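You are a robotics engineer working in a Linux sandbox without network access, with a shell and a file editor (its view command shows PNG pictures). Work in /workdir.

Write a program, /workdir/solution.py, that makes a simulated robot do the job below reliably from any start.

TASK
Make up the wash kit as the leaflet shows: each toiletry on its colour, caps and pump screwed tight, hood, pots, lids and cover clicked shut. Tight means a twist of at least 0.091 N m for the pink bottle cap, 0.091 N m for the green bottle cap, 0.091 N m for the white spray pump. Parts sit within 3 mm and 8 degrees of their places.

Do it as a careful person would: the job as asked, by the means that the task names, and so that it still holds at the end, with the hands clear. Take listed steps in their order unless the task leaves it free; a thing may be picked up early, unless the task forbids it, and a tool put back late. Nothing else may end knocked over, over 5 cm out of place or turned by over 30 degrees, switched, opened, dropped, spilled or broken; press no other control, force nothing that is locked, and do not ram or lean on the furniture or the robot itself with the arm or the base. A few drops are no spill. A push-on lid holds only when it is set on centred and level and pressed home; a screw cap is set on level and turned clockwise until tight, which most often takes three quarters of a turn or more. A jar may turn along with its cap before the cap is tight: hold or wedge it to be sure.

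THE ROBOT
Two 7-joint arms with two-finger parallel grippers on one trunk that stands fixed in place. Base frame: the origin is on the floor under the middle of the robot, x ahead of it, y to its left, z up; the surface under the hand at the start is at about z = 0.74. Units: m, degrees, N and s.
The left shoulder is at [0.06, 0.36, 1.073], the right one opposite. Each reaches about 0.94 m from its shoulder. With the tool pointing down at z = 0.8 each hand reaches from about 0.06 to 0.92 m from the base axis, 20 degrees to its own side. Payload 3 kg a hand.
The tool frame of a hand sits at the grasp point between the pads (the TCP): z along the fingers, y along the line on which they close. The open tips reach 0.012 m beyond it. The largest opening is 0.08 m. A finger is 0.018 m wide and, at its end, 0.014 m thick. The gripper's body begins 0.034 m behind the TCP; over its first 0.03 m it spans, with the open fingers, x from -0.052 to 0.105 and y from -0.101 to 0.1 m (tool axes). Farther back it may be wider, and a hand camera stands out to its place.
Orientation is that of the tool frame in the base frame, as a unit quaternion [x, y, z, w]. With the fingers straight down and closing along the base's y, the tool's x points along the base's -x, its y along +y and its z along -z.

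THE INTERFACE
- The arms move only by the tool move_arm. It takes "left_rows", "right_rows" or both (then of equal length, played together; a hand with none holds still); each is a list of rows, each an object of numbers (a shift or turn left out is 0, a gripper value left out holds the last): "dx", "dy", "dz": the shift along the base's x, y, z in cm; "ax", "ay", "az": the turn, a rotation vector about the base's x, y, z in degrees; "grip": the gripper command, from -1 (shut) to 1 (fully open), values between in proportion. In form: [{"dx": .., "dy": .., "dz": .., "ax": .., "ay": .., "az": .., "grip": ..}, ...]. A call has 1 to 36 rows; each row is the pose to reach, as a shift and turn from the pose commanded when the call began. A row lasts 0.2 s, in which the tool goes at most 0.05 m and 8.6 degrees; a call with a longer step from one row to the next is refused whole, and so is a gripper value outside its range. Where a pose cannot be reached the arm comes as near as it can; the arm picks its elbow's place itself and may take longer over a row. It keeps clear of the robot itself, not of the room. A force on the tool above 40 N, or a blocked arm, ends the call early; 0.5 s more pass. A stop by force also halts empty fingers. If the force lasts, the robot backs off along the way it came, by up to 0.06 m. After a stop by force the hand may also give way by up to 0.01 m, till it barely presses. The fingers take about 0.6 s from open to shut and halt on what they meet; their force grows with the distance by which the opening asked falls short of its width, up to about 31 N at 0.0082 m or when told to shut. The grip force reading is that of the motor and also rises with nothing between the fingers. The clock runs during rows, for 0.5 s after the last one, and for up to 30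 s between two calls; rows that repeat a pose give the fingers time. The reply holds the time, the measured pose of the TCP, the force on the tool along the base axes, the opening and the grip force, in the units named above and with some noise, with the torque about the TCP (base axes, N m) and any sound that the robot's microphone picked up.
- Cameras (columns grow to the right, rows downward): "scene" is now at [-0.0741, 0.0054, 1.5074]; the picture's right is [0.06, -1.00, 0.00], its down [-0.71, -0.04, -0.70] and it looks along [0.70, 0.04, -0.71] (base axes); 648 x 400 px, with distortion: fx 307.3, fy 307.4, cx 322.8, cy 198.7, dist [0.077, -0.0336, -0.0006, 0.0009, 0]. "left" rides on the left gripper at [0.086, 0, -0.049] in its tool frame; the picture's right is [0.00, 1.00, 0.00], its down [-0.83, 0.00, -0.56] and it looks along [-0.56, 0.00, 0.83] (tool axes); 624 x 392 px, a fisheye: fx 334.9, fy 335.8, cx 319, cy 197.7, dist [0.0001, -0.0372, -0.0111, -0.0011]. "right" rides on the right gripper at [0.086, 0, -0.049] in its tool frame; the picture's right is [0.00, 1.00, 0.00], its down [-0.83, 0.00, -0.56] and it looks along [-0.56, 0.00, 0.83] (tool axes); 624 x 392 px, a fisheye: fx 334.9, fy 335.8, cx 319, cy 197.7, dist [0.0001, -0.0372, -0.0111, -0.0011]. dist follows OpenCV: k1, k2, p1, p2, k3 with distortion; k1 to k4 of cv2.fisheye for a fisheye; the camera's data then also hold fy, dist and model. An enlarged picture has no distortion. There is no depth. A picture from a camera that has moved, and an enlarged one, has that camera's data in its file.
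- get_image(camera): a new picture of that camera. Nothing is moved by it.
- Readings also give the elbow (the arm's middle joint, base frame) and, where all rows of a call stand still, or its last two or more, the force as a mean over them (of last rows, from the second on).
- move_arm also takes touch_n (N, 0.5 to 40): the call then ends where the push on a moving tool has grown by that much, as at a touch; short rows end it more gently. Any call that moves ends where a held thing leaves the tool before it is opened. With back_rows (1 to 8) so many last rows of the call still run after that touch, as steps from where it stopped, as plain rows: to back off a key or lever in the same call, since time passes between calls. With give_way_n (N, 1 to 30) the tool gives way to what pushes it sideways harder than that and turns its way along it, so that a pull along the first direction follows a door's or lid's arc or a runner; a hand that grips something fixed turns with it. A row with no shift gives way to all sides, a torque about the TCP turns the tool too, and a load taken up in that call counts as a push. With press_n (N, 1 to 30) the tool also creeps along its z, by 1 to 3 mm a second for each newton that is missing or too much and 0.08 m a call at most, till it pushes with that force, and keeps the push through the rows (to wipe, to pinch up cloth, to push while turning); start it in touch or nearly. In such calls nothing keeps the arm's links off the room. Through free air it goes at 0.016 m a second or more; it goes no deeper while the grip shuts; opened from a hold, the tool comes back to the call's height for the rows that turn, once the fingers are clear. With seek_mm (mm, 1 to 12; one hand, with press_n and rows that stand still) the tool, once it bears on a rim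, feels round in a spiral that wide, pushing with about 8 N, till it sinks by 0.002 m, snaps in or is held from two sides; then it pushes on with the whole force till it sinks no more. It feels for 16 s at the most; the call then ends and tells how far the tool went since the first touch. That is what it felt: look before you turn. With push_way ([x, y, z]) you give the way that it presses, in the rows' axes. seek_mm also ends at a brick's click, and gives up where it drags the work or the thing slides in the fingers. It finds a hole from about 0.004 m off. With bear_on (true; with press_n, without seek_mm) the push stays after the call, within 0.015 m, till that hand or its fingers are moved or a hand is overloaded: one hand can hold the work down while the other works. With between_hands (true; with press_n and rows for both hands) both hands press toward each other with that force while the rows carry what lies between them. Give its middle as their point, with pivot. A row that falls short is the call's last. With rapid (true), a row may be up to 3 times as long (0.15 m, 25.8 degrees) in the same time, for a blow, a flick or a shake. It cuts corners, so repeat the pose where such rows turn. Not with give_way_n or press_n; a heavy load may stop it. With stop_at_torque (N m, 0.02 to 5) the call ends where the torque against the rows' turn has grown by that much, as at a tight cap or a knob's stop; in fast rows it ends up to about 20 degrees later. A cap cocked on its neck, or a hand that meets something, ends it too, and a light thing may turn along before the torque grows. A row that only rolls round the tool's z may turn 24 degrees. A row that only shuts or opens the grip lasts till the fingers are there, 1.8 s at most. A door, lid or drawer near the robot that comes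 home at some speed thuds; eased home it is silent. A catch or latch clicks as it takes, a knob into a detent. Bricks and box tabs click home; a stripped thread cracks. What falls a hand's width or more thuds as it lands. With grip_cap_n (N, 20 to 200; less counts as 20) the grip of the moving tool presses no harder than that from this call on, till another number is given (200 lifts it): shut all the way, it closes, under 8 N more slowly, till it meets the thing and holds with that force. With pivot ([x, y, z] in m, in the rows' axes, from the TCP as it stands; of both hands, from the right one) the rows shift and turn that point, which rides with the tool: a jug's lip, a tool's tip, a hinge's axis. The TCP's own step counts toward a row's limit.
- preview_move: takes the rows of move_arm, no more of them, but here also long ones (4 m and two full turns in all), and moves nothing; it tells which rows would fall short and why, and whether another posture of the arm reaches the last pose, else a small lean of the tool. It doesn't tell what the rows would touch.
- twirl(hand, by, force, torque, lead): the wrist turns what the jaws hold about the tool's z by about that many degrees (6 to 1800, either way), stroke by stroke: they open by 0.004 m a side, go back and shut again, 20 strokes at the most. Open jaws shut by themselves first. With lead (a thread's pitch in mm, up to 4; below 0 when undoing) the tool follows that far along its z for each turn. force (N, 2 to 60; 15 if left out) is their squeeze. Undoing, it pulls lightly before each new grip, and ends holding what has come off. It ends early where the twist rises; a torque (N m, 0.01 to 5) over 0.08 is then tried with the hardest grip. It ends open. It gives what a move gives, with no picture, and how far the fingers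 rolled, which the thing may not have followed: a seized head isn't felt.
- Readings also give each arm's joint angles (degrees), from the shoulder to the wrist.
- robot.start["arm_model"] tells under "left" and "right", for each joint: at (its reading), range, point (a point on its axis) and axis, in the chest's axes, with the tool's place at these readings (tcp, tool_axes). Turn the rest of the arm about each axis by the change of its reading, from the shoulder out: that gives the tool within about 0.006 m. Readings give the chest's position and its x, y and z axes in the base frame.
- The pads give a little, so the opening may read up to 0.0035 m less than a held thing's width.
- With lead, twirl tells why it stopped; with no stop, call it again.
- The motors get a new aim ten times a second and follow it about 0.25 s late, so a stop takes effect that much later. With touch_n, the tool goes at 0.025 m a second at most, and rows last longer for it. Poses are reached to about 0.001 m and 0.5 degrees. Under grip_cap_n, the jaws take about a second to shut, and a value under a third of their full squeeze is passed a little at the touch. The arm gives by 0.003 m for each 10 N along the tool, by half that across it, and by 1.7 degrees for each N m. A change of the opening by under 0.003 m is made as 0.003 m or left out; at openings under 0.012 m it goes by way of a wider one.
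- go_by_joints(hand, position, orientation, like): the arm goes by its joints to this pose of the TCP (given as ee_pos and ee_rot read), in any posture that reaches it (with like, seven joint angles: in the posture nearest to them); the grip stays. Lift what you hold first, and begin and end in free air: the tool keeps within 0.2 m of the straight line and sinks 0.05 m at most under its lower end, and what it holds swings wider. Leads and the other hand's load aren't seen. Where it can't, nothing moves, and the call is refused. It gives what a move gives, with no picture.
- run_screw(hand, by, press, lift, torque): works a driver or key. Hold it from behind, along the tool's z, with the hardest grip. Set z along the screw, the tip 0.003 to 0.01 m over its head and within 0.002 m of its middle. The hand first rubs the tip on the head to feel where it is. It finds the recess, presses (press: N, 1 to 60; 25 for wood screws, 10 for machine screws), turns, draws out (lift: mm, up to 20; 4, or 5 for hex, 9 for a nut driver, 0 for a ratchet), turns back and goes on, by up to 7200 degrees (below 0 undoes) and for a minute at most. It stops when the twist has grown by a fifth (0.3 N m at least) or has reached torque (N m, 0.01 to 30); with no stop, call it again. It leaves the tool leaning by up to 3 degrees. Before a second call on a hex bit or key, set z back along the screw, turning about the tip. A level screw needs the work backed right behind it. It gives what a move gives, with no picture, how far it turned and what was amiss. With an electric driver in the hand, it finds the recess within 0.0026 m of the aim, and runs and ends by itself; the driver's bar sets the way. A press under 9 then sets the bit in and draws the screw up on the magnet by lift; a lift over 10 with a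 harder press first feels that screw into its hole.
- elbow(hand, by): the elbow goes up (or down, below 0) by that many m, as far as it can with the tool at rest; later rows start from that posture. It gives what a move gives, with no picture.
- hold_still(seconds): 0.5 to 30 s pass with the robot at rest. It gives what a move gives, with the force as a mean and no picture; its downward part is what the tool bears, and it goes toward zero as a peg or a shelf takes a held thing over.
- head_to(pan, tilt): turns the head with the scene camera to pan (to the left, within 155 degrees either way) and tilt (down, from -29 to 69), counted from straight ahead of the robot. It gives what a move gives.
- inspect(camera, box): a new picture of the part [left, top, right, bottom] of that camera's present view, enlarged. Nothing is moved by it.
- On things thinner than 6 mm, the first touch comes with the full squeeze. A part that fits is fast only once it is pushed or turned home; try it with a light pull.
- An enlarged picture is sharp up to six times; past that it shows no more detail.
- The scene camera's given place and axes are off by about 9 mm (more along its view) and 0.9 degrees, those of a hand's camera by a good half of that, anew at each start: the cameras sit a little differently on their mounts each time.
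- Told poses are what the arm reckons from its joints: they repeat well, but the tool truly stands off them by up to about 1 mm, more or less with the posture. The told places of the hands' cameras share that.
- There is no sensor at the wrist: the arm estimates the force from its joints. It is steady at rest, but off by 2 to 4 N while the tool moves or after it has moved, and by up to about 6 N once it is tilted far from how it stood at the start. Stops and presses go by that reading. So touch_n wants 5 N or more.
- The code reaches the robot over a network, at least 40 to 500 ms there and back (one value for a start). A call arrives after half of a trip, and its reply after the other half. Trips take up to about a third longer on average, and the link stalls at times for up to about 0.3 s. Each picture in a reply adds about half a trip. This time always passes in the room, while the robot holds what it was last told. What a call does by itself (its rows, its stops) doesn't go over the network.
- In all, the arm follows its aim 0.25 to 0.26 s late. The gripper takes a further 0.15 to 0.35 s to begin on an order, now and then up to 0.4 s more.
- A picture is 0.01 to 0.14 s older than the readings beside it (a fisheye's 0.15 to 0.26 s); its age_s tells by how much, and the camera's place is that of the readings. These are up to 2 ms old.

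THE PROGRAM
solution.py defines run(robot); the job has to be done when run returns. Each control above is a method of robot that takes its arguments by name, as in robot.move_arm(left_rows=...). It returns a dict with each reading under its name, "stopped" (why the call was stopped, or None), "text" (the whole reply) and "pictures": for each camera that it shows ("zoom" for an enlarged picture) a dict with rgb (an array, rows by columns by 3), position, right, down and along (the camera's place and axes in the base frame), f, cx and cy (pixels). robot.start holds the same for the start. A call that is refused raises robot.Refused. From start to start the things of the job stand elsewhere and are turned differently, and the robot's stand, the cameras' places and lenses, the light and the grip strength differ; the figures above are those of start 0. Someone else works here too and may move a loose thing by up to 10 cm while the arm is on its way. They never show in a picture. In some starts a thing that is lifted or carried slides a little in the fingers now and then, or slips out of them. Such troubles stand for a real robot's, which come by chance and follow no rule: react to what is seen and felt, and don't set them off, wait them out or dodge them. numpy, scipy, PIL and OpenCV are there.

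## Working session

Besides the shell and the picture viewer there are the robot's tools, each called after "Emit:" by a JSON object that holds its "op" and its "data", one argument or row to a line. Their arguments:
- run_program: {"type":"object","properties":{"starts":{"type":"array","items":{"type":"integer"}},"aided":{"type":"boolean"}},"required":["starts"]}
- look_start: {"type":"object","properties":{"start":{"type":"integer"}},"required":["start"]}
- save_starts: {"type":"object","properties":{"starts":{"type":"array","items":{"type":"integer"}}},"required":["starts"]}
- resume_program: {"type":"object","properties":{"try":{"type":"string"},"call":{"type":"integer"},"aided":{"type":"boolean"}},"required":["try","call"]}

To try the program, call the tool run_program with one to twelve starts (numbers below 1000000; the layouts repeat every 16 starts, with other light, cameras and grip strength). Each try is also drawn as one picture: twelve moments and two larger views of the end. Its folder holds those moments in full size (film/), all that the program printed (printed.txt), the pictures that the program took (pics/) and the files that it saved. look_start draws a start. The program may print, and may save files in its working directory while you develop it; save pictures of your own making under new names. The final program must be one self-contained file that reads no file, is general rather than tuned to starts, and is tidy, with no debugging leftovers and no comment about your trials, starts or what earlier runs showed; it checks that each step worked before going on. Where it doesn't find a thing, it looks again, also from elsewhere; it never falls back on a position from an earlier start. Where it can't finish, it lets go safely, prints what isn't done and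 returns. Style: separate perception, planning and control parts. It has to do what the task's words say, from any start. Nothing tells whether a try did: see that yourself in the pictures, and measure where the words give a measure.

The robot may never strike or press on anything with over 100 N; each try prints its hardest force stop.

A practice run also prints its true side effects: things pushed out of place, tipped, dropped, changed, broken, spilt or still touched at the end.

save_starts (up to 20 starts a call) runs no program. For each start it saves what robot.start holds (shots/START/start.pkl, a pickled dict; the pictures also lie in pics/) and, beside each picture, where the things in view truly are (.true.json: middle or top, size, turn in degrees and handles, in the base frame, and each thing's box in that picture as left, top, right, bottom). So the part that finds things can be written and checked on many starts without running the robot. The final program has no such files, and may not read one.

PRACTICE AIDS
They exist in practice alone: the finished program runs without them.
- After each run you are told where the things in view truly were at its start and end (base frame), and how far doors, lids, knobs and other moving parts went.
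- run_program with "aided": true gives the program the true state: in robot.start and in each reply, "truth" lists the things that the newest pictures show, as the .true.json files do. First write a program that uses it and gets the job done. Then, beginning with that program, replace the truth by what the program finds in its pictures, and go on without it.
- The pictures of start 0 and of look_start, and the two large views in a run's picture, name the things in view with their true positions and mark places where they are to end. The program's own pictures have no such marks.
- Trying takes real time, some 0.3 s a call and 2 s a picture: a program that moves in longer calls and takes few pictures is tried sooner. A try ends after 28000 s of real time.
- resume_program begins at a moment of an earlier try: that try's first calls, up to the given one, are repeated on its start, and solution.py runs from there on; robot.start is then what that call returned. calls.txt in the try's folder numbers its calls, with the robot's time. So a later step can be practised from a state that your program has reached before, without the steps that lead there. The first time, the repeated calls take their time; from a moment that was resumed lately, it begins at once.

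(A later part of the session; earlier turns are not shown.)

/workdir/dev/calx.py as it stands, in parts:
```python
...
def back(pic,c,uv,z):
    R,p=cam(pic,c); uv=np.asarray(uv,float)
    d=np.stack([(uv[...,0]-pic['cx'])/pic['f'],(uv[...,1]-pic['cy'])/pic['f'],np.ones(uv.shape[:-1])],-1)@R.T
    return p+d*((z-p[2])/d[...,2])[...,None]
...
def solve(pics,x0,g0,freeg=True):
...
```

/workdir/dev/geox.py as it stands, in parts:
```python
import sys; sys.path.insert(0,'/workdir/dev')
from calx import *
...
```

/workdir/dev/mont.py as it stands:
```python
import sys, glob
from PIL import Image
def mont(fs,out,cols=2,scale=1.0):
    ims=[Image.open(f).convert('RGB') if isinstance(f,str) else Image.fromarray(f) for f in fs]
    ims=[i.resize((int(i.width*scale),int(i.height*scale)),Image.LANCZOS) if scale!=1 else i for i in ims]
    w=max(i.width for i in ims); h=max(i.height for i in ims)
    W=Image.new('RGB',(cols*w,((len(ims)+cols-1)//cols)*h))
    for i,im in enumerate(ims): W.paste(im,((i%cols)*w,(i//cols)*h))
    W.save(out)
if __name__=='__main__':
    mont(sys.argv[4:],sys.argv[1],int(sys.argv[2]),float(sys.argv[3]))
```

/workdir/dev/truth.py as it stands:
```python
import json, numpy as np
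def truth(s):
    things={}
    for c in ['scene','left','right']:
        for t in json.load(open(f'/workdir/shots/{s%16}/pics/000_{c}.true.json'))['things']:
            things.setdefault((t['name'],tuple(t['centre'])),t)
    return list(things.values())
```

```bash
cd /workdir
cat > dev/col.py <<'EOF'
import pickle, numpy as np, cv2
from truth import truth
from collections import defaultdict
def proj(p,P):
    d=np.array(P)-p['position']; x,y,z=d@p['right'],d@p['down'],d@p['along']
    r=np.hypot(x,y); th=np.arctan2(r,z); k=p['dist']; t=th*(1+k[0]*th**2+k[1]*th**4+k[2]*th**6+k[3]*th**8)
    return p['cx']+p['f']*t*x/r, p['cy']+p['fy']*t*y/r
ims=[]
for s in range(16):
    d=pickle.load(open(f'/workdir/shots/{s}/start.pkl','rb'))
    row=[]
    for c in ('left','right'):
        p=d['pictures'][c]; im=p['rgb']
        med=np.median(im[120:260,150:480].reshape(-1,3),0); row.append((med.astype(int).tolist(),(med/med[1]).round(2).tolist()[::2]))
    print(s,row,p['f'],p['cx'],p['cy'],p['dist'])
    ims.append(d['pictures']['right']['rgb'][:330,60:])
from mont import mont
mont(ims[:16],'/workdir/pics/m.png',4,0.7)
EOF
cd dev; python3 col.py
```

```text
0 [([193, 194, 171], [0.99, 0.88]), ([184, 179, 154], [1.03, 0.86])] 334.9 319.0 197.7 [ 0.0001 -0.0372 -0.0111 -0.0011]
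1 [([202, 195, 168], [1.04, 0.86]), ([217, 204, 177], [1.06, 0.87])] 334.9 319.0 197.7 [ 0.0001 -0.0372 -0.0111 -0.0011]
2 [([141, 129, 109], [1.09, 0.84]), ([182, 177, 154], [1.03, 0.87])] 334.9 319.0 197.7 [ 0.0001 -0.0372 -0.0111 -0.0011]
3 [([229, 206, 174], [1.11, 0.84]), ([239, 222, 188], [1.08, 0.85])] 334.9 319.0 197.7 [ 0.0001 -0.0372 -0.0111 -0.0011]
4 [([180, 178, 160], [1.01, 0.9]), ([209, 199, 171], [1.05, 0.86])] 334.9 319.0 197.7 [ 0.0001 -0.0372 -0.0111 -0.0011]
5 [([219, 204, 176], [1.07, 0.86]), ([225, 201, 167], [1.12, 0.83])] 334.9 319.0 197.7 [ 0.0001 -0.0372 -0.0111 -0.0011]
6 [([213, 188, 156], [1.13, 0.83]), ([243, 217, 180], [1.12, 0.83])] 334.9 319.0 197.7 [ 0.0001 -0.0372 -0.0111 -0.0011]
7 [([198, 193, 169], [1.03, 0.88]), ([202, 197, 177], [1.03, 0.9])] 334.9 319.0 197.7 [ 0.0001 -0.0372 -0.0111 -0.0011]
8 [([220, 184, 151], [1.2, 0.82]), ([226, 210, 185], [1.08, 0.88])] 334.9 319.0 197.7 [ 0.0001 -0.0372 -0.0111 -0.0011]
9 [([211, 192, 167], [1.1, 0.87]), ([213, 202, 180], [1.05, 0.89])] 334.9 319.0 197.7 [ 0.0001 -0.0372 -0.0111 -0.0011]
10 [([234, 226, 196], [1.04, 0.87]), ([244, 231, 201], [1.06, 0.87])] 334.9 319.0 197.7 [ 0.0001 -0.0372 -0.0111 -0.0011]
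11 [([241, 206, 161], [1.17, 0.78]), ([177, 172, 146], [1.03, 0.85])] 334.9 319.0 197.7 [ 0.0001 -0.0372 -0.0111 -0.0011]
12 [([218, 207, 172], [1.05, 0.83]), ([188, 174, 144], [1.08, 0.83])] 334.9 319.0 197.7 [ 0.0001 -0.0372 -0.0111 -0.0011]
13 [([192, 175, 147], [1.1, 0.84]), ([186, 168, 141], [1.11, 0.84])] 334.9 319.0 197.7 [ 0.0001 -0.0372 -0.0111 -0.0011]
14 [([128, 119, 115], [1.08, 0.97]), ([253, 242, 210], [1.05, 0.87])] 334.9 319.0 197.7 [ 0.0001 -0.0372 -0.0111 -0.0011]
15 [([207, 185, 157], [1.12, 0.85]), ([164, 147, 127], [1.12, 0.86])] 334.9 319.0 197.7 [ 0.0001 -0.0372 -0.0111 -0.0011]
```

View /workdir/pics/m.png

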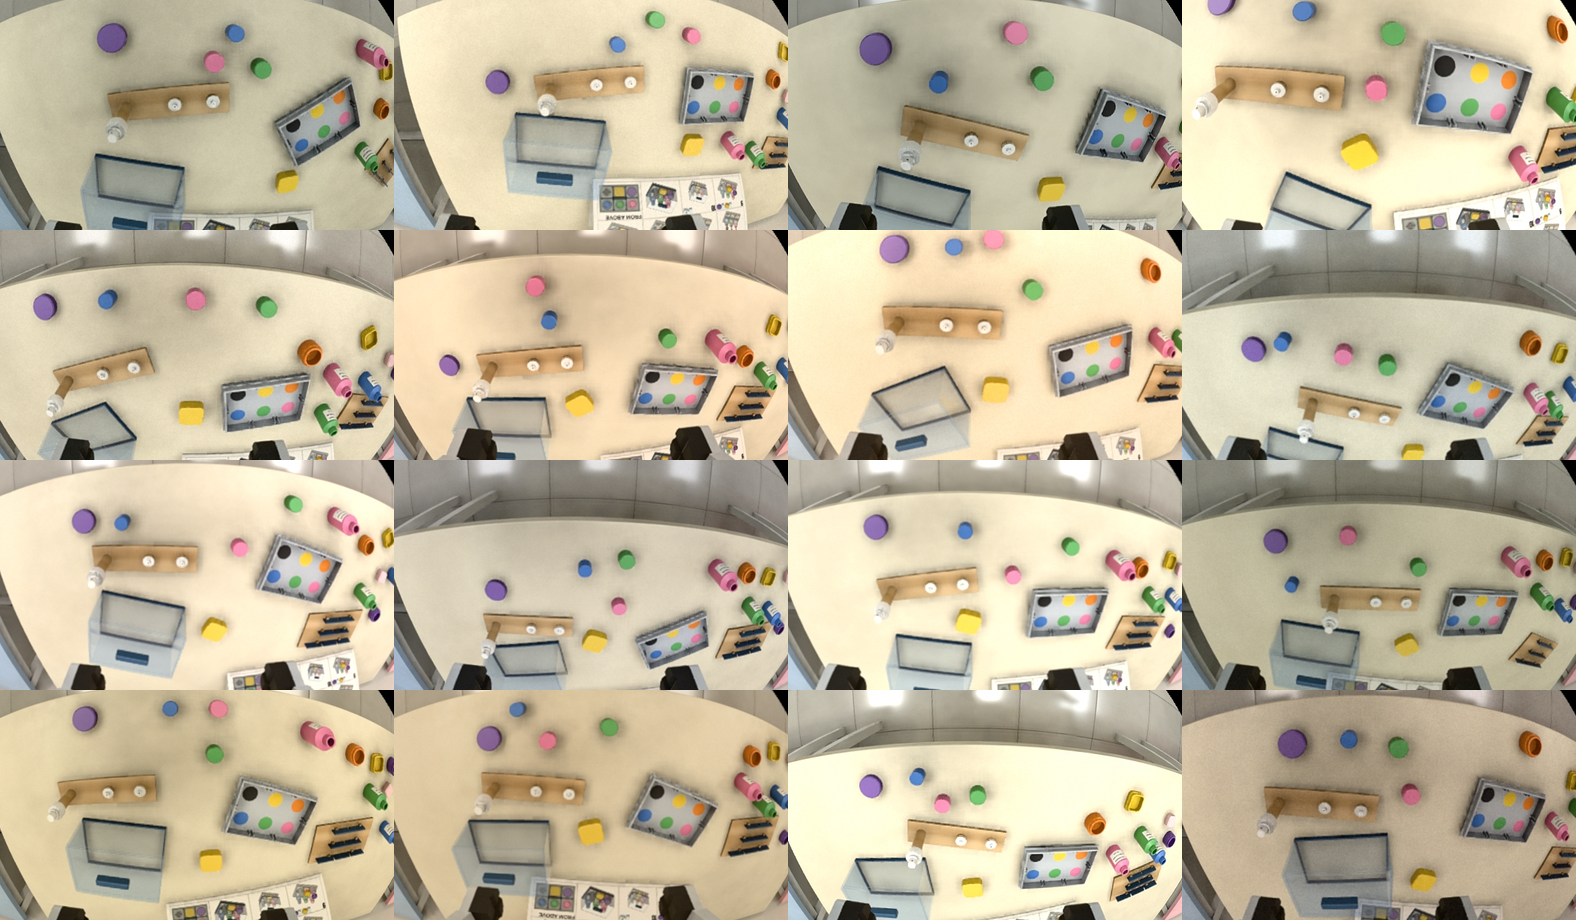

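```bash
cd /workdir; cat > dev/leaf.py <<'EOF'
from geox import *
import json
from PIL import Image
def load(f):
    p=json.load(open(f+'.json')); p={k:(np.array(v) if isinstance(v,list) else v) for k,v in p.items()}; p['rgb']=np.array(Image.open(f+'.png').convert('RGB')); return p
R=load('/workdir/runs/003_start1/pics/002_right'); c=CAL['right'][:6]
def und(p,uv): 
    n=cv2.fisheye.undistortPoints(np.array([uv],float),np.array([[p['f'],0,p['cx']],[0,p['fy'],p['cy']],[0,0,1]]),p['dist'])[0]
    return n*p['f']+[p['cx'],p['cy']]
uv=und(R,[(179,116),(481,120),(484,332),(178,342)])
B=1000*back(R,c,uv[:2],0.7405); print(B,np.linalg.norm(B[0]-B[1]))
e=(B[1]-B[0])/np.linalg.norm(B[1]-B[0]); n=np.cross(e,[0,0,1])
def res(v):
    up=np.array([0,0,v[0]])+n*v[1]
    return (proj(R,c,(B[::-1]+up)/1000)-uv[2:]).ravel()
r=least_squares(res,[200,100]); print(r.x,r.fun,n)
# wrist model
for d in D:
    Rm=Rot.from_quat(d['rot']).as_matrix(); p=1000*np.array(d['pos']); S=np.array([60,360 if d['side']=='left' else -360,1073.])
    z=Rm[:,2]; W7=p-207*z; f=W7-S
    for it in range(8):
        u=f-z*(f@z); u/=np.linalg.norm(u); W=W7-88*u; L=np.linalg.norm(W-S); a=(W-S)/L
        up=np.array([0,0,1.])-a*a[2]; up/=np.linalg.norm(up)
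        x=(L*L+326.6**2-392.8**2)/(2*L); h=np.sqrt(max(326.6**2-x*x,0)); E=S+a*x+up*h
        b=np.arctan2(h,L-x)+np.arctan2(82.5,384); f=a*np.cos(b)-up*np.sin(b)
    j7=np.degrees(np.arctan2(u@Rm[:,1],-u@Rm[:,0])); j6=np.degrees(np.arccos(f@z))
    print(round(j7),round(j6),d['q'][6],d['q'][5],end=' | ')
EOF
cd dev; python3 leaf.py
```

```text
[[ 907.44 -265.57  740.5 ]
 [ 916.51  152.56  740.5 ]] 418.2248769096238
[269.7  132.35] [-0.91  3.19 -1.18 -3.13] [ 1.   -0.02  0.  ]
0 79 3.2 79.3 | 0 46 4.8 46.9 | -56 62 -49.4 64.2 | -115 52 -104.0 55.8 | 179 45 -162.0 51.0 | -68 59 -63.3 62.7 | -1 28 5.0 27.9 | 56 63 57.0 62.4 | 94 55 92.8 55.0 | 0 83 2.7 83.8 | -170 18 5.2 -3.6 | -53 50 -46.6 52.2 | -44 7 1.3 2.6 | -54 55 -48.8 56.4 | 177 14 5.7 -8.1 | -52 46 -44.0 48.7 | 179 12 8.7 -9.7 | -51 45 -41.2 48.0 | 180 16 17.3 -6.2 | -53 49 -41.5 52.9 | 0 13 22.6 15.6 | -63 69 -52.9 72.3 | 0 19 0.7 19.0 | -68 66 -58.2 68.1 | 0 83 3.3 83.3 | 0 49 5.4 49.6 | -56 65 57.8 64.5 | -115 54 112.6 54.5 | -145 48 118.6 85.4 | -69 62 54.5 95.3 | 0 30 -42.2 75.6 | 56 65 -87.6 89.9 | 95 58 -127.4 82.1 | 0 87 -26.8 109.8 | 0 13 -45.7 64.5 | -60 75 45.2 92.5 | -180 16 -57.3 64.9 | -52 49 18.5 89.7 | -180 9 -58.9 64.3 | -50 41 12.7 86.5 | 178 17 -57.7 62.6 | -52 50 19.6 88.8 | 179 13 -59.0 63.0 | -52 46 16.5 87.3 | 36 6 -55.0 63.2 | -54 57 23.5 91.8 | 1 17 -44.8 61.5 | -83 61 54.6 81.4 | -92 64 66.5 81.3 | 
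```

```bash
cd /workdir
cat > dev/col2.py <<'EOF'
from geox import *
for i,d in enumerate(D):
    if d['name']=='case' and i!=0: continue
    im=d['pic']['rgb'].astype(np.float32); im=cv2.GaussianBlur(im,(0,0),1)
    im/=np.percentile(im[...,1],80)
    hsv=cv2.cvtColor(im,cv2.COLOR_RGB2HSV)[::3,::3].reshape(-1,3)
    if i%2 and d['name']!='rack': continue
    X=np.c_[hsv[:,1]*np.cos(np.radians(hsv[:,0])),hsv[:,1]*np.sin(np.radians(hsv[:,0])),0.15*hsv[:,2]].astype(np.float32)
    k=8 if d['name']=='case' else 5
    _,lab,C=cv2.kmeans(X,k,None,(3,30,1e-3),3,cv2.KMEANS_PP_CENTERS)
    print(d['name'],' '.join('(%d %.2f %.2f)'%(np.degrees(np.arctan2(c[1],c[0]))%360,np.hypot(*c[:2]),c[2]/.15) for c in sorted(C.tolist(),key=lambda c:np.arctan2(c[1],c[0]))))
EOF
cd dev; python3 col2.py
```

```text
case (214 0.57 0.76) (346 0.46 0.81) (27 0.79 0.98) (39 0.27 0.82) (42 0.21 1.04) (46 0.76 1.03) (68 0.04 0.67) (114 0.47 0.68)
nozzle (214 0.54 0.88) (34 0.41 0.95) (36 0.50 0.61) (42 0.20 1.02) (43 0.77 0.09)
pump (201 0.33 0.38) (34 0.45 0.96) (42 0.21 1.10) (53 0.10 0.94) (154 0.05 0.86)
cap (338 0.31 1.00) (351 0.45 0.77) (43 0.21 0.86) (45 0.47 0.22) (57 0.13 0.91)
hood (214 0.50 0.70) (36 0.40 0.93) (37 0.53 0.57) (44 0.20 0.94) (58 0.13 1.00)
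plid (199 0.36 0.34) (271 0.36 0.81) (285 0.31 0.49) (43 0.19 0.92) (58 0.14 0.99)
ylid (41 0.26 0.82) (42 0.21 1.05) (44 0.64 1.11) (46 0.84 0.66) (129 0.03 0.53)
cover (181 0.04 0.76) (203 0.39 0.43) (35 0.44 0.89) (42 0.19 1.01) (56 0.10 0.86)
bottle (203 0.19 0.57) (344 0.38 0.96) (346 0.48 0.69) (45 0.18 0.90) (51 0.08 0.91)
opot (27 0.68 0.95) (27 0.97 0.62) (29 0.84 0.76) (34 0.38 0.69) (45 0.18 0.98)
holder (29 0.86 0.72) (45 0.61 0.91) (46 0.18 0.99) (46 0.97 0.67) (47 0.82 0.85)
soap (213 0.59 0.51) (214 0.30 0.59) (9 0.20 0.98) (38 0.48 0.35) (48 0.16 0.96)
ppot (268 0.51 0.53) (269 0.80 0.32) (273 0.36 0.54) (296 0.17 0.53) (48 0.16 0.99)
tube (209 0.19 0.15) (36 0.40 0.82) (48 0.17 1.00) (59 0.07 0.87) (178 0.06 0.21)
rack (205 0.55 0.27) (205 0.38 0.40) (37 0.42 0.79) (37 0.56 0.51) (47 0.18 0.94)
rack (204 0.13 0.23) (205 0.49 0.36) (36 0.42 0.70) (37 0.54 0.50) (47 0.17 0.97)
rack (206 0.46 0.56) (36 0.40 0.98) (36 0.50 0.68) (39 0.78 0.40) (47 0.17 1.32)
```

```bash
cd /workdir; mkdir -p src; cat > src/0_head.py <<'EOF'
"""Makes up the travel wash kit in the leaflet's order, with two arms and their hand cameras.

Lengths are in mm, angles in degrees; a pose is a 4 x 4 matrix in the base frame.
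The parts: geometry, the kit's shapes, perception, planning, control, and the job itself.
"""
import itertools
from dataclasses import dataclass

import cv2
import numpy as np
from scipy.ndimage import gaussian_filter1d, maximum_filter1d, uniform_filter1d
from scipy.optimize import least_squares
from scipy.spatial.transform import Rotation


class Trouble(Exception):
    """A step did not work out."""


# ======================================================================================
# Geometry
# ======================================================================================

def turn(axes, angles):
    return Rotation.from_euler(axes, angles, degrees=True).as_matrix()


def make_pose(place=(0, 0, 0), rotation=np.eye(3)):
    pose = np.eye(4)
    pose[:3, :3], pose[:3, 3] = rotation, place
    return pose


def upright(x=0.0, y=0.0, z=0.0, yaw=0.0):
    return make_pose((x, y, z), turn("z", yaw))


def twist(vector):
    """The pose that shifts by vector[:3] and turns by the rotation vector vector[3:]."""
    return make_pose(vector[:3], Rotation.from_rotvec(vector[3:6], degrees=True).as_matrix())


def apply(pose, points):
    return np.asarray(points, float) @ pose[:3, :3].T + pose[:3, 3]


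def inverse(pose):
    return make_pose(-pose[:3, 3] @ pose[:3, :3], pose[:3, :3].T)


def raised(pose, height):
    return upright(z=height) @ pose


def yaw_of(pose):
    return np.degrees(np.arctan2(pose[1, 0] - pose[0, 1], pose[0, 0] + pose[1, 1]))


def tilt_of(pose):
    return np.degrees(np.arccos(np.clip(pose[2, 2], -1, 1)))


def wrap(angle, period=360):
    return (angle + period / 2) % period - period / 2


def distance(a, b):
    return np.linalg.norm(a[:3, 3] - b[:3, 3])


def offset(a, b):
    """How far apart two poses are, seen from above."""
    return np.linalg.norm(a[:2, 3] - b[:2, 3])


def turn_between(a, b):
    """The rotation vector, in base axes, that takes pose a to pose b."""
    return Rotation.from_matrix(b[:3, :3] @ a[:3, :3].T).as_rotvec(degrees=True)


def ramp(value, zero, one):
    return np.clip((value - zero) / (one - zero), 0, 1)


EOF
cat > src/1_parts.py <<'EOF'
# ======================================================================================
# The kit: each shape stands on its own z = 0, turned as in the case (x along the rows)
# ======================================================================================

NOMINAL_TABLE = 740.0
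FLOOR, RIM, LEDGE = 4.0, 24.0, 13.4
DOT_RADIUS = 14.95
CELLS = {"pink": (-54, 27), "green": (0, 27), "blue": (54, 27),
         "orange": (-54, -27), "yellow": (0, -27), "black": (54, -27)}
SQUARE = 5


def ring(z, a, b=None, power=2, centre=(0, 0)):
    """A level outline: an ellipse, or with a higher power a rounded square."""
    angle = np.linspace(0, 2 * np.pi, 48, endpoint=False)
    c, s = np.cos(angle), np.sin(angle)
    size = (abs(c) ** power + abs(s) ** power) ** (-1 / power)
    return np.c_[centre[0] + a * size * c, centre[1] + (b or a) * size * s, np.full(48, z)]


def rectangle(z, a, b, centre=(0, 0)):
    return np.array([(centre[0] + i * a, centre[1] + j * b, z) for i, j in ((1, 1), (-1, 1), (-1, -1), (1, -1))], float)


def lathe(*profile, power=2):
    """A convex piece from (z, half width[, half depth]) steps."""
    return np.array([ring(*step, power=power) for step in profile])


def block(z0, z1, a, b, centre=(0, 0)):
    return np.array([rectangle(z0, a, b, centre), rectangle(z1, a, b, centre)])


def frame_bars(z0, z1, a, b, thickness):
    h = thickness / 2
    return ([block(z0, z1, a, h, (0, s * (b - h))) for s in (1, -1)]
            + [block(z0, z1, h, b, (s * (a - h), 0)) for s in (1, -1)])


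def resample(loop, step):
    """Points at even steps round a closed line."""
    closed = np.vstack([loop, loop[:1]])
    run = np.r_[0, np.cumsum(np.linalg.norm(np.diff(closed, axis=0), axis=1))]
    at = np.linspace(0, run[-1], max(4, int(np.ceil(run[-1] / step))), endpoint=False)
    return np.stack([np.interp(at, run, closed[:, k]) for k in range(3)], axis=1)


def surface(pieces, step):
    """Points on the sides and tops of convex pieces."""
    loops = []
    for piece in pieces:
        rings = list(piece) + [0 * piece[-1] + piece[-1].mean(axis=0)]
        for low, high in zip(rings, rings[1:]):
            count = int(np.ceil(np.linalg.norm(high - low, axis=1).min() / step)) or 1
            loops += [low + (high - low) * k / count for k in range(count)]
    return np.vstack([resample(loop, step) for loop in loops])


class Shape:
    """pieces: convex pieces that show in the colour; rims: (loop, what is inside it), seen from above;
    others: pieces that only take up room; period: the turn after which it looks the same (0: round)."""

    def __init__(self, colour, period, pieces, rims=(), others=(), step=3.5):
        self.colour, self.period, self.pieces, self.rims = colour, period, list(pieces), list(rims)
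        self.points = surface(self.pieces + list(others), step)
        corners = np.vstack([p.reshape(-1, 3) for p in self.pieces] + [loop for loop, _ in self.rims])
        self.corners = corners
        self.middle = (corners.min(axis=0) + corners.max(axis=0)) / 2
        self.radius = np.linalg.norm(corners - self.middle, axis=1).max()
        self.height = self.points[:, 2].max()


def bottle_shape(colour):
    return Shape(colour, 0, [lathe((0, 20), (56.5, 20), (62.5, 10)), lathe((62.5, 10), (73.9, 10), (74.7, 9.2))],
                 [(ring(74.7, 6.9), "hollow")])


def pot_shape(colour):
    return Shape(colour, 0, [lathe((0, 21.4), (20.3, 21.6)), lathe((20.3, 18.2), (25.4, 18.2), (26.2, 17.2))],
                 [(ring(26.2, 15.3), "hollow")])


def cap_shape(colour, radius, height, bevel):
    return Shape(colour, 0, [lathe((0, radius), (height - bevel, radius), (height, radius - bevel))])


def divider_shape(half_length):
    return Shape("blue", 180, [block(0, 18.8, half_length, 1.7)])


CASE = Shape("grey", 360, [block(11, LEDGE, 85.7, 58.6)][:0],
             [(ring(FLOOR, DOT_RADIUS, centre=cell), colour) for colour, cell in CELLS.items()]
             + [(rectangle(RIM - 0.2, 79.1, 52.05), "hollow")],
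             frame_bars(0, RIM, 82, 55, 3) + frame_bars(11, LEDGE, 85.7, 58.6, 3.6))
LONG_DIVIDER, SHORT_DIVIDER = divider_shape(78.5), divider_shape(51.5)
NOZZLE = Shape("white", 0, [lathe((8.0, 10), (9.7, 10)), lathe((9.7, 4.6), (16.1, 2.9))],
               [(ring(16.2, 1.2), "hollow")], [lathe((0, 6.9), (8, 6.9))], step=2.5)
PUMP = Shape("white", 0, [lathe((53.5, 13.6), (68.4, 13.7)), lathe((68.4, 9), (73.7, 9)), lathe((73.7, 6.5), (86.2, 6.5))],
             others=[lathe((0, 2), (53.5, 2))])
HOLDER = Shape("yellow", 90, [lathe((0, 22.8), (8.3, 23), power=SQUARE),
                              lathe((8.3, 20.3), (14.8, 20.3), (15.5, 19.5), power=SQUARE)],
               [(ring(15.4, 17.4, power=SQUARE), "hollow")])
SOAP = Shape("soap", 90, [lathe((0, 13.4), (3, 16.4), (18.1, 16.4), (21.1, 13.4), power=SQUARE)])
SOAP_LID = Shape("yellow", 90, [lathe((0, 23.1), (19.3, 23.2), (20.9, 21.6), power=SQUARE)])
TUBE = Shape("black", 180, [lathe((37, 13.1, 12.2), (52, 14.2, 9.7)), lathe((52, 14.2, 9.7), (68, 16.5, 5.7)),
                            lathe((68, 16.5, 5.7), (84, 19, 1))],
             others=[lathe((0, 16.5), (15, 14.5), (17, 13), (37, 13)), block(84, 89, 19, 1)])
COVER = Shape("blue", 180, [block(98.3, 114.4, 29, 6.4)] + frame_bars(0, 8.3, 85.8, 58.9, 3),
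              others=[block(8.3, 98.3, 85.8, 58.9)], step=6)
LEAFLET = Shape("paper", 360, [np.array([rectangle(0, 210, 1), rectangle(268, 210, 1, (0, 130))])], step=12)

SHAPES = {
    "long divider": LONG_DIVIDER, "first short divider": SHORT_DIVIDER, "second short divider": SHORT_DIVIDER,
    "pink bottle": bottle_shape("pink"), "green bottle": bottle_shape("green"), "blue bottle": bottle_shape("blue"),
    "first nozzle": NOZZLE, "second nozzle": NOZZLE, "pump": PUMP,
    "pink cap": cap_shape("pink", 13.7, 22.9, 1), "green cap": cap_shape("green", 13.7, 22.9, 1),
    "hood": cap_shape("blue", 11.8, 22.7, 0.8),
    "orange pot": pot_shape("orange"), "soap holder": HOLDER, "tube": TUBE,
    "soap": SOAP, "purple pot": pot_shape("purple"),
    "soap lid": SOAP_LID, "pot lid": cap_shape("purple", 21.7, 12.3, 1.7), "cover": COVER,
    "case": CASE, "leaflet": LEAFLET,
}
RACK_HEIGHT = {LONG_DIVIDER: 8.0, SHORT_DIVIDER: 8.0, NOZZLE: 8.0, PUMP: 12.0}


EOF
sed -i 's/\[block(11, LEDGE, 85.7, 58.6)\]\[:0\]/[]/' src/1_parts.py
cat > src/2_perception.py <<'EOF'
# ======================================================================================
# Perception
# ======================================================================================

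TABLE_TINT = np.array([1.05, 1.0, 0.86], np.float32)
HUES = {  # hue, its tolerance, least and greatest saturation
    "pink": (340, 20, 0.22, 1.1), "soap": (0, 26, 0.10, 0.36), "green": (120, 35, 0.22, 1.1),
    "blue": (210, 22, 0.26, 1.1), "purple": (275, 30, 0.16, 1.1),
    "orange": (26, 7.5, 0.58, 1.1), "yellow": (47, 8, 0.48, 1.1),
}


def likeness(rgb, colour):
    """0 to 1: how well pixels (balanced, table brightness near 1) show a colour."""
    hsv = cv2.cvtColor(np.ascontiguousarray(rgb, np.float32), cv2.COLOR_RGB2HSV)
    hue, saturation, value = hsv[..., 0], hsv[..., 1], hsv[..., 2]
    if colour == "black":
        return ramp(value, 0.42, 0.30) * ramp(saturation * value, 0.13, 0.08)
    if colour == "white":
        return ramp(saturation, 0.155, 0.115) * ramp(value, 0.5, 0.65)
    if colour == "paper":
        return ramp(saturation, 0.155, 0.125) * ramp(value, 0.8, 0.9)
    middle, tolerance, least, most = HUES[colour]
    return (ramp(abs(wrap(hue - middle)), 1.2 * tolerance, 0.8 * tolerance) * ramp(value, 0.04, 0.1)
            * ramp(saturation, 0.85 * least, 1.15 * least) * ramp(saturation, most + 0.05, most - 0.05))


def told_pose(picture):
    axes = np.array([picture["right"], picture["down"], picture["along"]]).T
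    return make_pose(1000 * np.array(picture["position"]), Rotation.from_matrix(axes).as_matrix())


class Camera:
    """A hand's camera, with what has been learnt of its mount, lens and colour cast."""

    def __init__(self, picture, tool):
        self.lens = picture
        self.told_mount = inverse(tool) @ told_pose(picture)
        self.mount_error, self.focus, self.gain = np.eye(4), 1.0, None

    @property
    def mount(self):
        return self.told_mount @ self.mount_error

    def balance(self, rgb):
        """Learns the colour cast from a picture that is mostly table."""
        pixels = rgb.reshape(-1, 3).astype(np.float32)
        table = pixels[(pixels.max(axis=1) < 248) & (pixels[:, 1] > 0.7 * np.median(pixels[:, 1]))
                       & (pixels[:, 2] < 0.95 * pixels[:, 1])]
        self.gain = TABLE_TINT / np.median(table / table[:, 1:2], axis=0)

    def box_round(self, tool, points):
        """The part of the fisheye picture that holds the points."""
        local = apply(inverse(tool @ self.mount), points)
        aside = np.hypot(local[:, 0], local[:, 1]) + 1e-9
        angle = np.minimum(np.arctan2(aside, local[:, 2]), 1.0)
        bent = angle * np.polyval(list(self.lens["dist"])[::-1] + [1], angle ** 2)
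        pixels = local[:, :2] * (self.lens["f"] * bent / aside)[:, None] + (self.lens["cx"], self.lens["cy"])
        size = np.array(self.lens["rgb"].shape[1::-1])
        low = np.clip(pixels.min(axis=0), 0, size - 60)
        high = np.clip(np.maximum(pixels.max(axis=0), low + 60), 0, size)
        return [int(v) for v in (*low, *high)]


class View:
    """An enlarged picture, which has no distortion."""

    def __init__(self, picture, camera):
        if camera.gain is None:
            camera.balance(picture["rgb"])
        self.picture, self.camera, self.told = picture, camera, told_pose(picture)
        image = cv2.GaussianBlur(picture["rgb"].astype(np.float32), (0, 0), 0.8) * camera.gain
        self.image = image / np.percentile(image[::4, ::4, 1], 80)
        self.size = np.array(image.shape[1::-1])
        self.centre = np.array([picture["cx"], picture["cy"]])

    @property
    def pose(self):
        return self.told @ self.camera.mount_error

    @property
    def focal(self):
        return self.picture["f"] * self.camera.focus

    def project(self, points):
        local = apply(inverse(self.pose), points)
        return self.centre + self.focal * local[..., :2] / np.maximum(local[..., 2:], 5)

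    def depth(self, points):
        return apply(inverse(self.pose), points)[..., 2]

    def scale(self, point):
        """Pixels for each mm at a point."""
        return self.focal / max(self.depth(point), 5)

    def on_level(self, pixel, z):
        eye = self.pose
        ray = eye[:3, :3] @ np.r_[(np.asarray(pixel) - self.centre) / self.focal, 1]
        return eye[:3, 3] + ray * (z - eye[2, 3]) / min(ray[2], -0.05)

    def holds(self, pixels, margin=0):
        return ((pixels >= margin) & (pixels < self.size - margin)).all(axis=-1)

    def sample(self, pixels):
        pixels = pixels.astype(np.float32)
        return cv2.remap(self.image, pixels[..., 0], pixels[..., 1], cv2.INTER_LINEAR, borderMode=cv2.BORDER_REPLICATE)

    def hidden(self, points, clutter):
        """Which of the points lie behind a cloud of other points."""
        if clutter is None or not len(points):
            return np.zeros(len(points), bool)
        cell = 2.5 * self.scale(points.mean(axis=0))
        nearest = np.full((self.size / cell).astype(int) + 1, 1e4, np.float32)
        pixels, depth = self.project(clutter), self.depth(clutter)
        seen = self.holds(pixels) & (depth > 20)
        np.minimum.at(nearest, tuple((pixels[seen] / cell).astype(int).T), depth[seen])
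        nearest = cv2.morphologyEx(nearest, cv2.MORPH_OPEN, np.ones((3, 3)))
        index = (np.clip(self.project(points), 0, self.size - 1) / cell).astype(int)
        return nearest[tuple(index.T)] < self.depth(points) - 4


@dataclass
class Edges:
    """Points on a shape's outline (in its own frame), and where a picture shows them."""
    points: np.ndarray
    normals: np.ndarray
    pixels: np.ndarray
    strength: np.ndarray

    def misfit(self, view, pose):
        """How far, in mm, each point lies outside its edge in the picture."""
        places = apply(pose, self.points)
        return ((view.project(places) - self.pixels) * self.normals).sum(axis=1) * view.depth(places) / view.focal


@dataclass
class Sighting:
    pose: np.ndarray
    support: float
    edges: Edges = None


def outline(view, shape, pose, clutter=None):
    """The points of a shape at which a picture should show edges, their outward normals, and what lies inside."""
    loops = []
    for piece in shape.pieces:
        corners = piece.reshape(-1, 3)
        hull = cv2.convexHull(view.project(apply(pose, corners)).astype(np.float32), returnPoints=False)
        loops.append((corners[hull[:, 0]], shape.colour))
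    hulls = [view.project(apply(pose, loop)).astype(np.float32) for loop, _ in loops]
    points, normals, kinds = [], [], []
    for k, (loop, kind) in enumerate(loops + shape.rims):
        length = np.linalg.norm(loop - np.roll(loop, 1, axis=0), axis=1).sum()
        local = resample(loop, min(shape.radius / 18, length / 16))
        pixels = view.project(apply(pose, local))
        way = np.roll(pixels, -1, axis=0) - np.roll(pixels, 1, axis=0)
        way *= np.sign(cv2.contourArea(pixels.astype(np.float32), True)) / (np.linalg.norm(way, axis=1)[:, None] + 1e-9)
        keep = view.holds(pixels, 4)
        for m, hull in enumerate(hulls if k < len(hulls) else []):
            if m != k:
                keep &= [cv2.pointPolygonTest(hull, tuple(pixel), True) < -1 for pixel in pixels]
        points.append(local[keep])
        normals.append(way[keep, ::-1] * (1, -1))
        kinds += [kind] * keep.sum()
    points, normals, kinds = np.vstack(points), np.vstack(normals), np.array(kinds)
    seen = ~view.hidden(apply(pose, points), clutter)
    return points[seen], normals[seen], kinds[seen]


def edge_scores(view, pixels, normals, kinds, steps):
    """For steps along each normal: how much the picture there looks like the edge that is expected."""
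    strips = view.sample(pixels[:, None] + steps[None, :, None] * normals[:, None])
    slope = gaussian_filter1d(strips, 2, axis=1, order=1) / (uniform_filter1d(strips.max(axis=2), 9, axis=1) + 0.15)[..., None]
    scores = np.linalg.norm(slope, axis=2)
    for kind in set(kinds):
        rows = kinds == kind
        if kind == "hollow":
            scores[rows] *= slope[rows].sum(axis=2) > 0
        else:
            like = uniform_filter1d(likeness(strips[rows], kind), 5, axis=1)
            scores[rows] *= np.roll(like, 6, axis=1) * (1 - 0.7 * np.roll(like, -6, axis=1))
    scores[:, :6] = scores[:, -6:] = 0
    return np.sqrt(scores / (scores + 0.04))


def match_edges(view, shape, pose, span, clutter=None, vote=False):
    """Finds the shape's edges within span mm; with vote, round the common shift that suits most of them."""
    points, normals, kinds = outline(view, shape, pose, clutter)
    if len(points) < 12:
        return None
    pixels = view.project(apply(pose, points))
    reach = max(span * view.scale(apply(pose, shape.middle)), 2.0)
    steps = np.arange(-np.ceil(1.5 * reach) - 4, np.ceil(1.5 * reach) + 4.1, 0.5)
    scores = edge_scores(view, pixels, normals, kinds, steps)
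    rows, expected = np.arange(len(points)), np.zeros(len(points))
    if vote:
        grid = np.linspace(-reach, reach, 21)
        shifts = np.array(list(itertools.product(grid, grid)))
        broad = maximum_filter1d(scores, int(reach / 3) | 1, axis=1)
        columns = np.rint(2 * (shifts @ normals.T - steps[0])).astype(int)
        votes = (broad[rows, columns] ** 2).sum(axis=1) * (1 - 0.05 * (shifts ** 2).sum(axis=1) / reach ** 2)
        expected, reach = normals @ shifts[votes.argmax()], max(reach / 3, 2.0)
    best = (scores * np.exp(-0.5 * ((steps - expected[:, None]) / reach) ** 4)).argmax(axis=1)
    return Edges(points, normals, pixels + steps[best, None] * normals, ramp(scores[rows, best], 0.15, 0.45))


def fit_shape(view, shape, guess, sigma, span, clutter=None, axes=np.eye(3)):
    """Refines a pose on a picture's edges. sigma tells how far it may shift and turn along the given axes."""
    about = make_pose(apply(guess, shape.middle), axes)
    sigma = np.array(sigma, float)
    change = np.zeros(6)

    def moved(vector):
        return about @ twist(vector) @ inverse(about) @ guess

    fine = max(0.25, 1.0 / view.scale(about[:3, 3]))
    for k, width in enumerate((span, max(span / 3, 3 * fine), 3 * fine, 2 * fine)):
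        edges = match_edges(view, shape, moved(change), width, clutter, vote=k == 0)
        if edges is None:
            return Sighting(guess, 0.0)
        for softness in (1.0, 0.5, 0.3, 0.3):
            misfit = edges.misfit(view, moved(change))
            slopes = np.stack([(edges.misfit(view, moved(change + 0.01 * e)) - misfit) / 0.01 for e in np.eye(6)], axis=1)
            weights = edges.strength / (1 + (misfit / (softness * width)) ** 2) ** 2 * 12 / len(misfit) / (0.4 * fine) ** 2
            normal = slopes.T @ (slopes * weights[:, None]) + np.diag(sigma ** -2)
            change -= np.linalg.solve(normal, slopes.T @ (weights * misfit) + change / sigma ** 2)
    close = abs(edges.misfit(view, moved(change))) < 1.6 * fine
    return Sighting(moved(change), float(np.mean(close * edges.strength)), edges)


def standing(shape, shift=10.0, height=0.3):
    """The sigma of a thing that stands on a known level."""
    return shift, shift, height, 0.05, 0.05, 10.0 if shape.period else 0.01


def silhouette(view, shape, pose, shrink):
    """A template that rewards the shape's colour inside its outline and punishes it round about."""
    hulls = [cv2.convexHull(view.project(apply(pose, piece.reshape(-1, 3))).astype(np.float32))[:, 0] * shrink
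             for piece in shape.pieces]
    corner = np.floor(np.vstack(hulls).min(axis=0)) - 5
    inside = np.zeros((np.vstack(hulls).max(axis=0) - corner + 6).astype(int)[::-1], np.uint8)
    for hull in hulls:
        cv2.fillConvexPoly(inside, np.rint(16 * (hull - corner)).astype(np.int32), 1, shift=4)
    border = cv2.dilate(inside, np.ones((9, 9))) - cv2.dilate(inside, np.ones((3, 3)))
    return (inside / inside.sum() - border / border.sum()).astype(np.float32), corner


def rough_places(view, shape, level, yaws):
    """Poses, best first, at which a standing shape covers a patch of its colour."""
    mask = likeness(view.image, shape.colour)
    _, _, stats, centres = cv2.connectedComponentsWithStats((mask > 0.5).astype(np.uint8))
    found = []
    for (left, top, width, height, area), centre in zip(stats[1:], centres[1:]):
        middle = view.on_level(centre, level + shape.middle[2])
        extent = shape.radius * view.scale(middle)
        if area < max(12, 0.03 * extent ** 2) or view.depth(middle) > 900:
            continue
        shrink = min(1.0, max(24 / extent, 1.0 / view.scale(middle)))
        small = cv2.resize(mask, None, fx=shrink, fy=shrink, interpolation=cv2.INTER_AREA)
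        options = []
        for yaw in yaws:
            pose = upright(*middle[:2], level, yaw)
            for _ in range(2):
                template, corner = silhouette(view, shape, pose, shrink)
                rim = np.array(template.shape[::-1])
                if rim.max() > 700:
                    break
                padded = cv2.copyMakeBorder(small, rim[1], rim[1], rim[0], rim[0], cv2.BORDER_CONSTANT)
                low = (np.array([left, top]) * shrink).astype(int)
                high = (np.array([left + width, top + height]) * shrink).astype(int) + 2 * rim
                response = cv2.matchTemplate(padded[low[1]:high[1], low[0]:high[0]], template, cv2.TM_CCORR)
                _, score, _, at = cv2.minMaxLoc(response)
                anchor = apply(pose, shape.middle)
                place = view.on_level(view.project(anchor) + (low + at - rim - corner) / shrink, anchor[2])
                pose = upright(*(place - anchor)[:2]) @ pose
                if np.linalg.norm(place - anchor) < 0.3 * shape.radius:
                    options.append((score, pose))
                    break
        found += sorted(options, key=lambda option: -option[0])[:1]
    return [pose for score, pose in sorted(found, key=lambda option: -option[0]) if score > 0.3]


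def detect(view, shape, level, clutter=None, most=4):
    """Sightings of a standing shape anywhere in a picture, best first."""
    yaws = np.arange(0, shape.period, 270 / shape.radius) - 90 - shape.period / 2 if shape.period else [-90]
    sightings = []
    for pose in rough_places(view, shape, level, yaws)[:most]:
        if view.holds(view.project(apply(pose, shape.corners))).mean() > 0.7:
            sightings.append(fit_shape(view, shape, pose, standing(shape), 4, clutter))
    return sorted(sightings, key=lambda sighting: -sighting.support)


def detect_case(view, level, slack=0.3):
    """The case, found by the pattern of its coloured dots."""
    dots = {}
    for colour in CELLS:
        _, _, stats, centres = cv2.connectedComponentsWithStats((likeness(view.image, colour) > 0.5).astype(np.uint8))
        places = [view.on_level(centre, level + FLOOR) for centre in centres[1:]]
        dots[colour] = [place[:2] for place, area in zip(places, stats[1:, 4]) if 200 < area / view.scale(place) ** 2 < 1200]
    best, best_score = None, 3.0
    for first, second in itertools.combinations(CELLS, 2):
        for a, b in itertools.product(dots[first], dots[second]):
            u, v = b - a, np.subtract(CELLS[second], CELLS[first])
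            yaw = np.degrees(np.arctan2(u[1], u[0]) - np.arctan2(v[1], v[0]))
            pose = upright(*(a + b) / 2, level, yaw) @ upright(*-np.add(CELLS[first], CELLS[second]) / 2)
            score = sum(max([ramp(np.linalg.norm(apply(pose, (*cell, 0))[:2] - dot), 15, 3) for dot in dots[colour]] + [0])
                        for colour, cell in CELLS.items())
            if score > best_score:
                best, best_score = pose, score
    if best is None:
        return None
    walls = apply(best, CASE.points)
    sigma = (10, 10, slack, 0.1 * slack, 0.1 * slack, 5)
    rough = fit_shape(view, CASE, best, sigma, 8, walls)
    return fit_shape(view, CASE, rough.pose, sigma, 2, apply(rough.pose, CASE.points))


def calibrate(camera, sightings):
    """Adjusts a camera's mount and focus so that its views of the case agree. Returns the case's pose and the rest error."""
    first = sightings[0][1].pose

    def misfits(values):
        camera.mount_error, camera.focus = twist(values[:6]), 1 + values[6] / 100
        case = upright(*values[7:])
        return np.concatenate([s.edges.misfit(view, case) * s.edges.strength for view, s in sightings] + [values[6:7]])

    values = np.r_[np.zeros(7), first[:3, 3], yaw_of(first)]
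    for softness in (3.0, 0.5, 0.2):
        values = least_squares(misfits, values, loss="soft_l1", f_scale=softness).x
    return upright(*values[7:]), float(np.median(abs(misfits(values))))


def label_yaw(view, pose):
    """The yaw of a bottle, from the edges of its label; None if neither shows."""
    angles = np.arange(0, 360, 2.0)
    around = np.c_[np.cos(np.radians(angles)), np.sin(np.radians(angles)), 0 * angles]
    foot = pose[:3, 3]
    points = foot + 20 * around[None] + np.arange(26, 50, 2)[:, None, None] * (0, 0, 1)
    saturation = cv2.cvtColor(view.sample(view.project(points)), cv2.COLOR_RGB2HSV)[..., 1]
    white = ramp(np.percentile(saturation, 35, axis=0), 0.3, 0.2)
    toward = view.pose[:3, 3] - foot
    seen = around[:, :2] @ toward[:2] / np.linalg.norm(toward[:2]) > 0.4
    if not 5 < white[seen].sum() < seen.sum() - 3:
        return None
    errors = [abs((abs(wrap(angles - centre)) < 52) - white)[seen].sum() for centre in np.arange(360)]
    return wrap(np.argmin(gaussian_filter1d(errors, 1.5, mode="wrap")) + 90.0)


EOF
cat > build.sh <<'EOF'
#!/bin/bash
# build.sh [extra dev file]: concatenates src into solution.py
cd /workdir; cat src/[0-9]*.py "$@" > solution.py; python3 -m py_compile solution.py
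EOF
chmod +x build.sh; ./build.sh; cat > dev/tp.py <<'EOF'
import sys,pickle,time,json; sys.path.insert(0,'/workdir'); sys.path.insert(0,'/workdir/dev')
import glob
src=''.join(open(f).read() for f in sorted(glob.glob('/workdir/src/[0-9]*.py')))
open('/tmp/sol_now.py','w').write(src); sys.path.insert(0,'/tmp')
from sol_now import *
from mont import mont
from PIL import Image
np.set_printoptions(precision=2,suppress=True,linewidth=200)
def draw(view,sight,im=None):
    im=view.picture['rgb'].copy() if im is None else im
    if sight is not None and sight.edges is not None:
        e=sight.edges; m=abs(e.misfit(view,sight.pose))<max(.4,1.6/view.scale(sight.pose[:3,3]))
        for q,ok,s in zip(view.project(apply(sight.pose,e.points)),m,e.strength): cv2.circle(im,tuple(np.rint(q).astype(int)),2,(0,255,255) if ok and s>.5 else (255,0,0),-1)
    return im
def show(T): return '%.2f %.2f %.2f y%.2f t%.1f'%(*T[:3,3],yaw_of(T),tilt_of(T))
def load(f):
    f=f.replace('.png','')
    p=json.load(open(f+'.json')); p={k:(np.array(v) if isinstance(v,list) else v) for k,v in p.items()}; p['rgb']=np.array(Image.open(f+'.png').convert('RGB')); return p
EOF
cat > dev/t1.py <<'EOF'
from tp import *
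D=pickle.load(open('/workdir/runs/009_start1/cal.pkl','rb')); st=pickle.load(open('/workdir/shots/1/start.pkl','rb'))
cams={}; tab={}
for side in ('left','right'):
    tool=make_pose(1000*np.array(st[side+'_ee_pos']),Rotation.from_quat(st[side+'_ee_rot']).as_matrix())
    cam=cams[side]=Camera(st['pictures'][side],tool); t=time.time()
    views=[View(d['pic'],cam) for d in D if d['name']=='case' and d['side']==side]
    S=[(v,detect_case(v,740,15)) for v in views]; print([round(s.support,2) for v,s in S], cam.gain)
    case,err=calibrate(cam,S); print(side,show(case),err,cam.mount_error[:3,3],cam.focus,time.time()-t); tab[side]=case[2,3]
    for sub in ([0,2,6,7],[0,3,6,8],[1,2,5,7,9],[0,2,3,6,7,9]):
        c2=Camera(st['pictures'][side],tool); c2.gain=cam.gain
        c,e=calibrate(c2,[(View(S[i][0].picture,c2),S[i][1]) for i in sub]); print('  ',sub,show(c),round(e,3),c2.mount_error[:3,3],round(c2.focus,4))
M=dict(nozzle='first nozzle',pump='pump',cap='pink cap',hood='hood',plid='pot lid',ylid='soap lid',cover='cover',bottle='pink bottle',opot='orange pot',holder='soap holder',soap='soap',ppot='purple pot',tube='tube',rack='long divider')
ims=[]
for d in D[:-1]:
    if d['name']=='case': continue
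    v=View(d['pic'],cams[d['side']]); sh=SHAPES[M[d['name']]]; t=time.time()
    ss=detect(v,sh,tab[d['side']]+RACK_HEIGHT.get(sh,0))
    print(d['name'],[(show(s.pose),round(s.support,2)) for s in ss[:2]],round(time.time()-t,2), label_yaw(v,ss[0].pose) if d['name']=='bottle' else '')
    ims.append(draw(v,ss[0] if ss else None))
mont(ims,'/workdir/pics/m.png',7,0.4)
pickle.dump((cams,tab),open('/tmp/cams1.pkl','wb'))
EOF
cd dev; python3 t1.py
```

```text
[1.0, 1.0, 0.58, 0.99, 1.0, 0.95, 1.0, 0.98, 1.0, 1.0] [1.01 1.   1.  ]
left 696.32 -18.51 739.39 y-86.41 t0.0 0.09085179132842292 [ 9.05  4.4  -9.41] 0.9968530272903096 1.1070332527160645
   [0, 2, 6, 7] 696.26 -18.74 739.63 y-86.47 t0.0 0.13 [  9.05   4.25 -10.17] 0.9992
   [0, 3, 6, 8] 696.28 -18.47 739.52 y-86.16 t0.0 0.102 [  8.1    4.52 -10.54] 1.0
   [1, 2, 5, 7, 9] 696.36 -18.66 738.89 y-86.13 t0.0 0.078 [ 8.95  3.99 -8.91] 0.9971
   [0, 2, 3, 6, 7, 9] 696.28 -18.53 739.47 y-86.37 t0.0 0.103 [ 8.98  4.49 -9.93] 0.9984
[1.0, 1.0, 1.0, 1.0, 1.0, 0.91, 1.0, 1.0, 0.98, 1.0] [0.98 1.   1.02]
right 696.53 -18.01 739.03 y-86.46 t0.0 0.10284038228088034 [3.07 0.41 8.65] 0.997944041321583 0.9792139530181885
   [0, 2, 6, 7] 696.63 -18.06 738.55 y-86.27 t0.0 0.08 [ 2.6  -0.21  9.01] 0.9984
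   [0, 3, 6, 8] 696.45 -17.94 738.58 y-86.08 t0.0 0.096 [ 2.15 -0.72  9.36] 0.997
   [1, 2, 5, 7, 9] 696.64 -18.11 739.07 y-86.52 t0.0 0.075 [3.03 0.38 8.41] 0.9991
   [0, 2, 3, 6, 7, 9] 696.54 -18.03 738.48 y-86.52 t0.0 0.081 [ 3.07 -0.11  8.85] 0.9995
nozzle [('677.00 -210.90 746.99 y-90.00 t0.0', 0.75)] 0.03 
nozzle [('677.03 -210.29 747.04 y-90.00 t0.0', 1.0)] 0.02 
pump [] 0.0 
pump [('691.50 -345.58 751.08 y-90.00 t0.0', 1.0), ('691.50 -345.59 751.08 y-90.00 t0.0', 1.0)] 0.06 
cap [('584.49 -106.76 739.20 y-90.00 t0.0', 0.98)] 0.03 
cap [('584.74 -106.27 739.04 y-90.00 t0.0', 0.95)] 0.03 
hood [('613.02 -236.75 739.08 y-90.00 t0.0', 1.0)] 0.03 
hood [('613.13 -236.38 739.04 y-90.00 t0.0', 0.66)] 0.03 
plid [('677.45 -440.62 739.01 y-90.00 t0.0', 0.84)] 0.03 
plid [('677.72 -440.37 738.96 y-90.00 t0.0', 0.77)] 0.02 
ylid [('814.41 -51.05 738.74 y-90.69 t0.0', 1.0)] 0.03 
ylid [('814.09 -50.68 739.12 y-90.62 t0.0', 1.0)] 0.03 
cover [('810.01 -338.46 739.08 y-96.82 t0.0', 0.54)] 0.37 
cover [('810.18 -337.59 739.05 y-96.88 t0.0', 0.29)] 0.25 
bottle [('803.67 48.55 739.18 y-90.00 t0.0', 0.74)] 0.03 -92.0
bottle [('802.23 49.86 739.28 y-90.00 t0.0', 0.84)] 0.03 -89.0
opot [('634.95 144.05 739.08 y-90.00 t0.0', 0.99)] 0.03 
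opot [('635.29 144.39 739.42 y-90.00 t0.0', 0.94)] 0.03 
holder [('557.21 180.86 739.28 y-90.88 t0.0', 1.0)] 0.04 
holder [('557.97 180.70 739.43 y-90.57 t0.0', 1.0)] 0.03 
soap [('669.10 232.33 739.32 y-95.77 t0.0', 1.0)] 0.03 
soap [('669.44 232.58 739.46 y-95.73 t0.0', 1.0)] 0.03 
ppot [('640.62 368.39 739.06 y-90.00 t0.0', 0.96)] 0.03 
ppot [('640.44 368.84 739.42 y-90.00 t0.0', 0.84)] 0.03 
tube [('715.23 449.84 739.27 y-74.83 t0.0', 0.81)] 0.03 
tube [('715.02 450.92 739.37 y-73.64 t0.0', 0.7)] 0.03 
rack [('895.64 295.69 747.14 y-93.17 t0.0', 0.89), ('895.78 295.71 747.12 y-93.13 t0.0', 0.89)] 0.26 
rack [('820.04 335.56 747.40 y-93.03 t0.0', 0.35), ('891.42 292.07 747.38 y-96.22 t0.0', 0.34)] 0.28 
```

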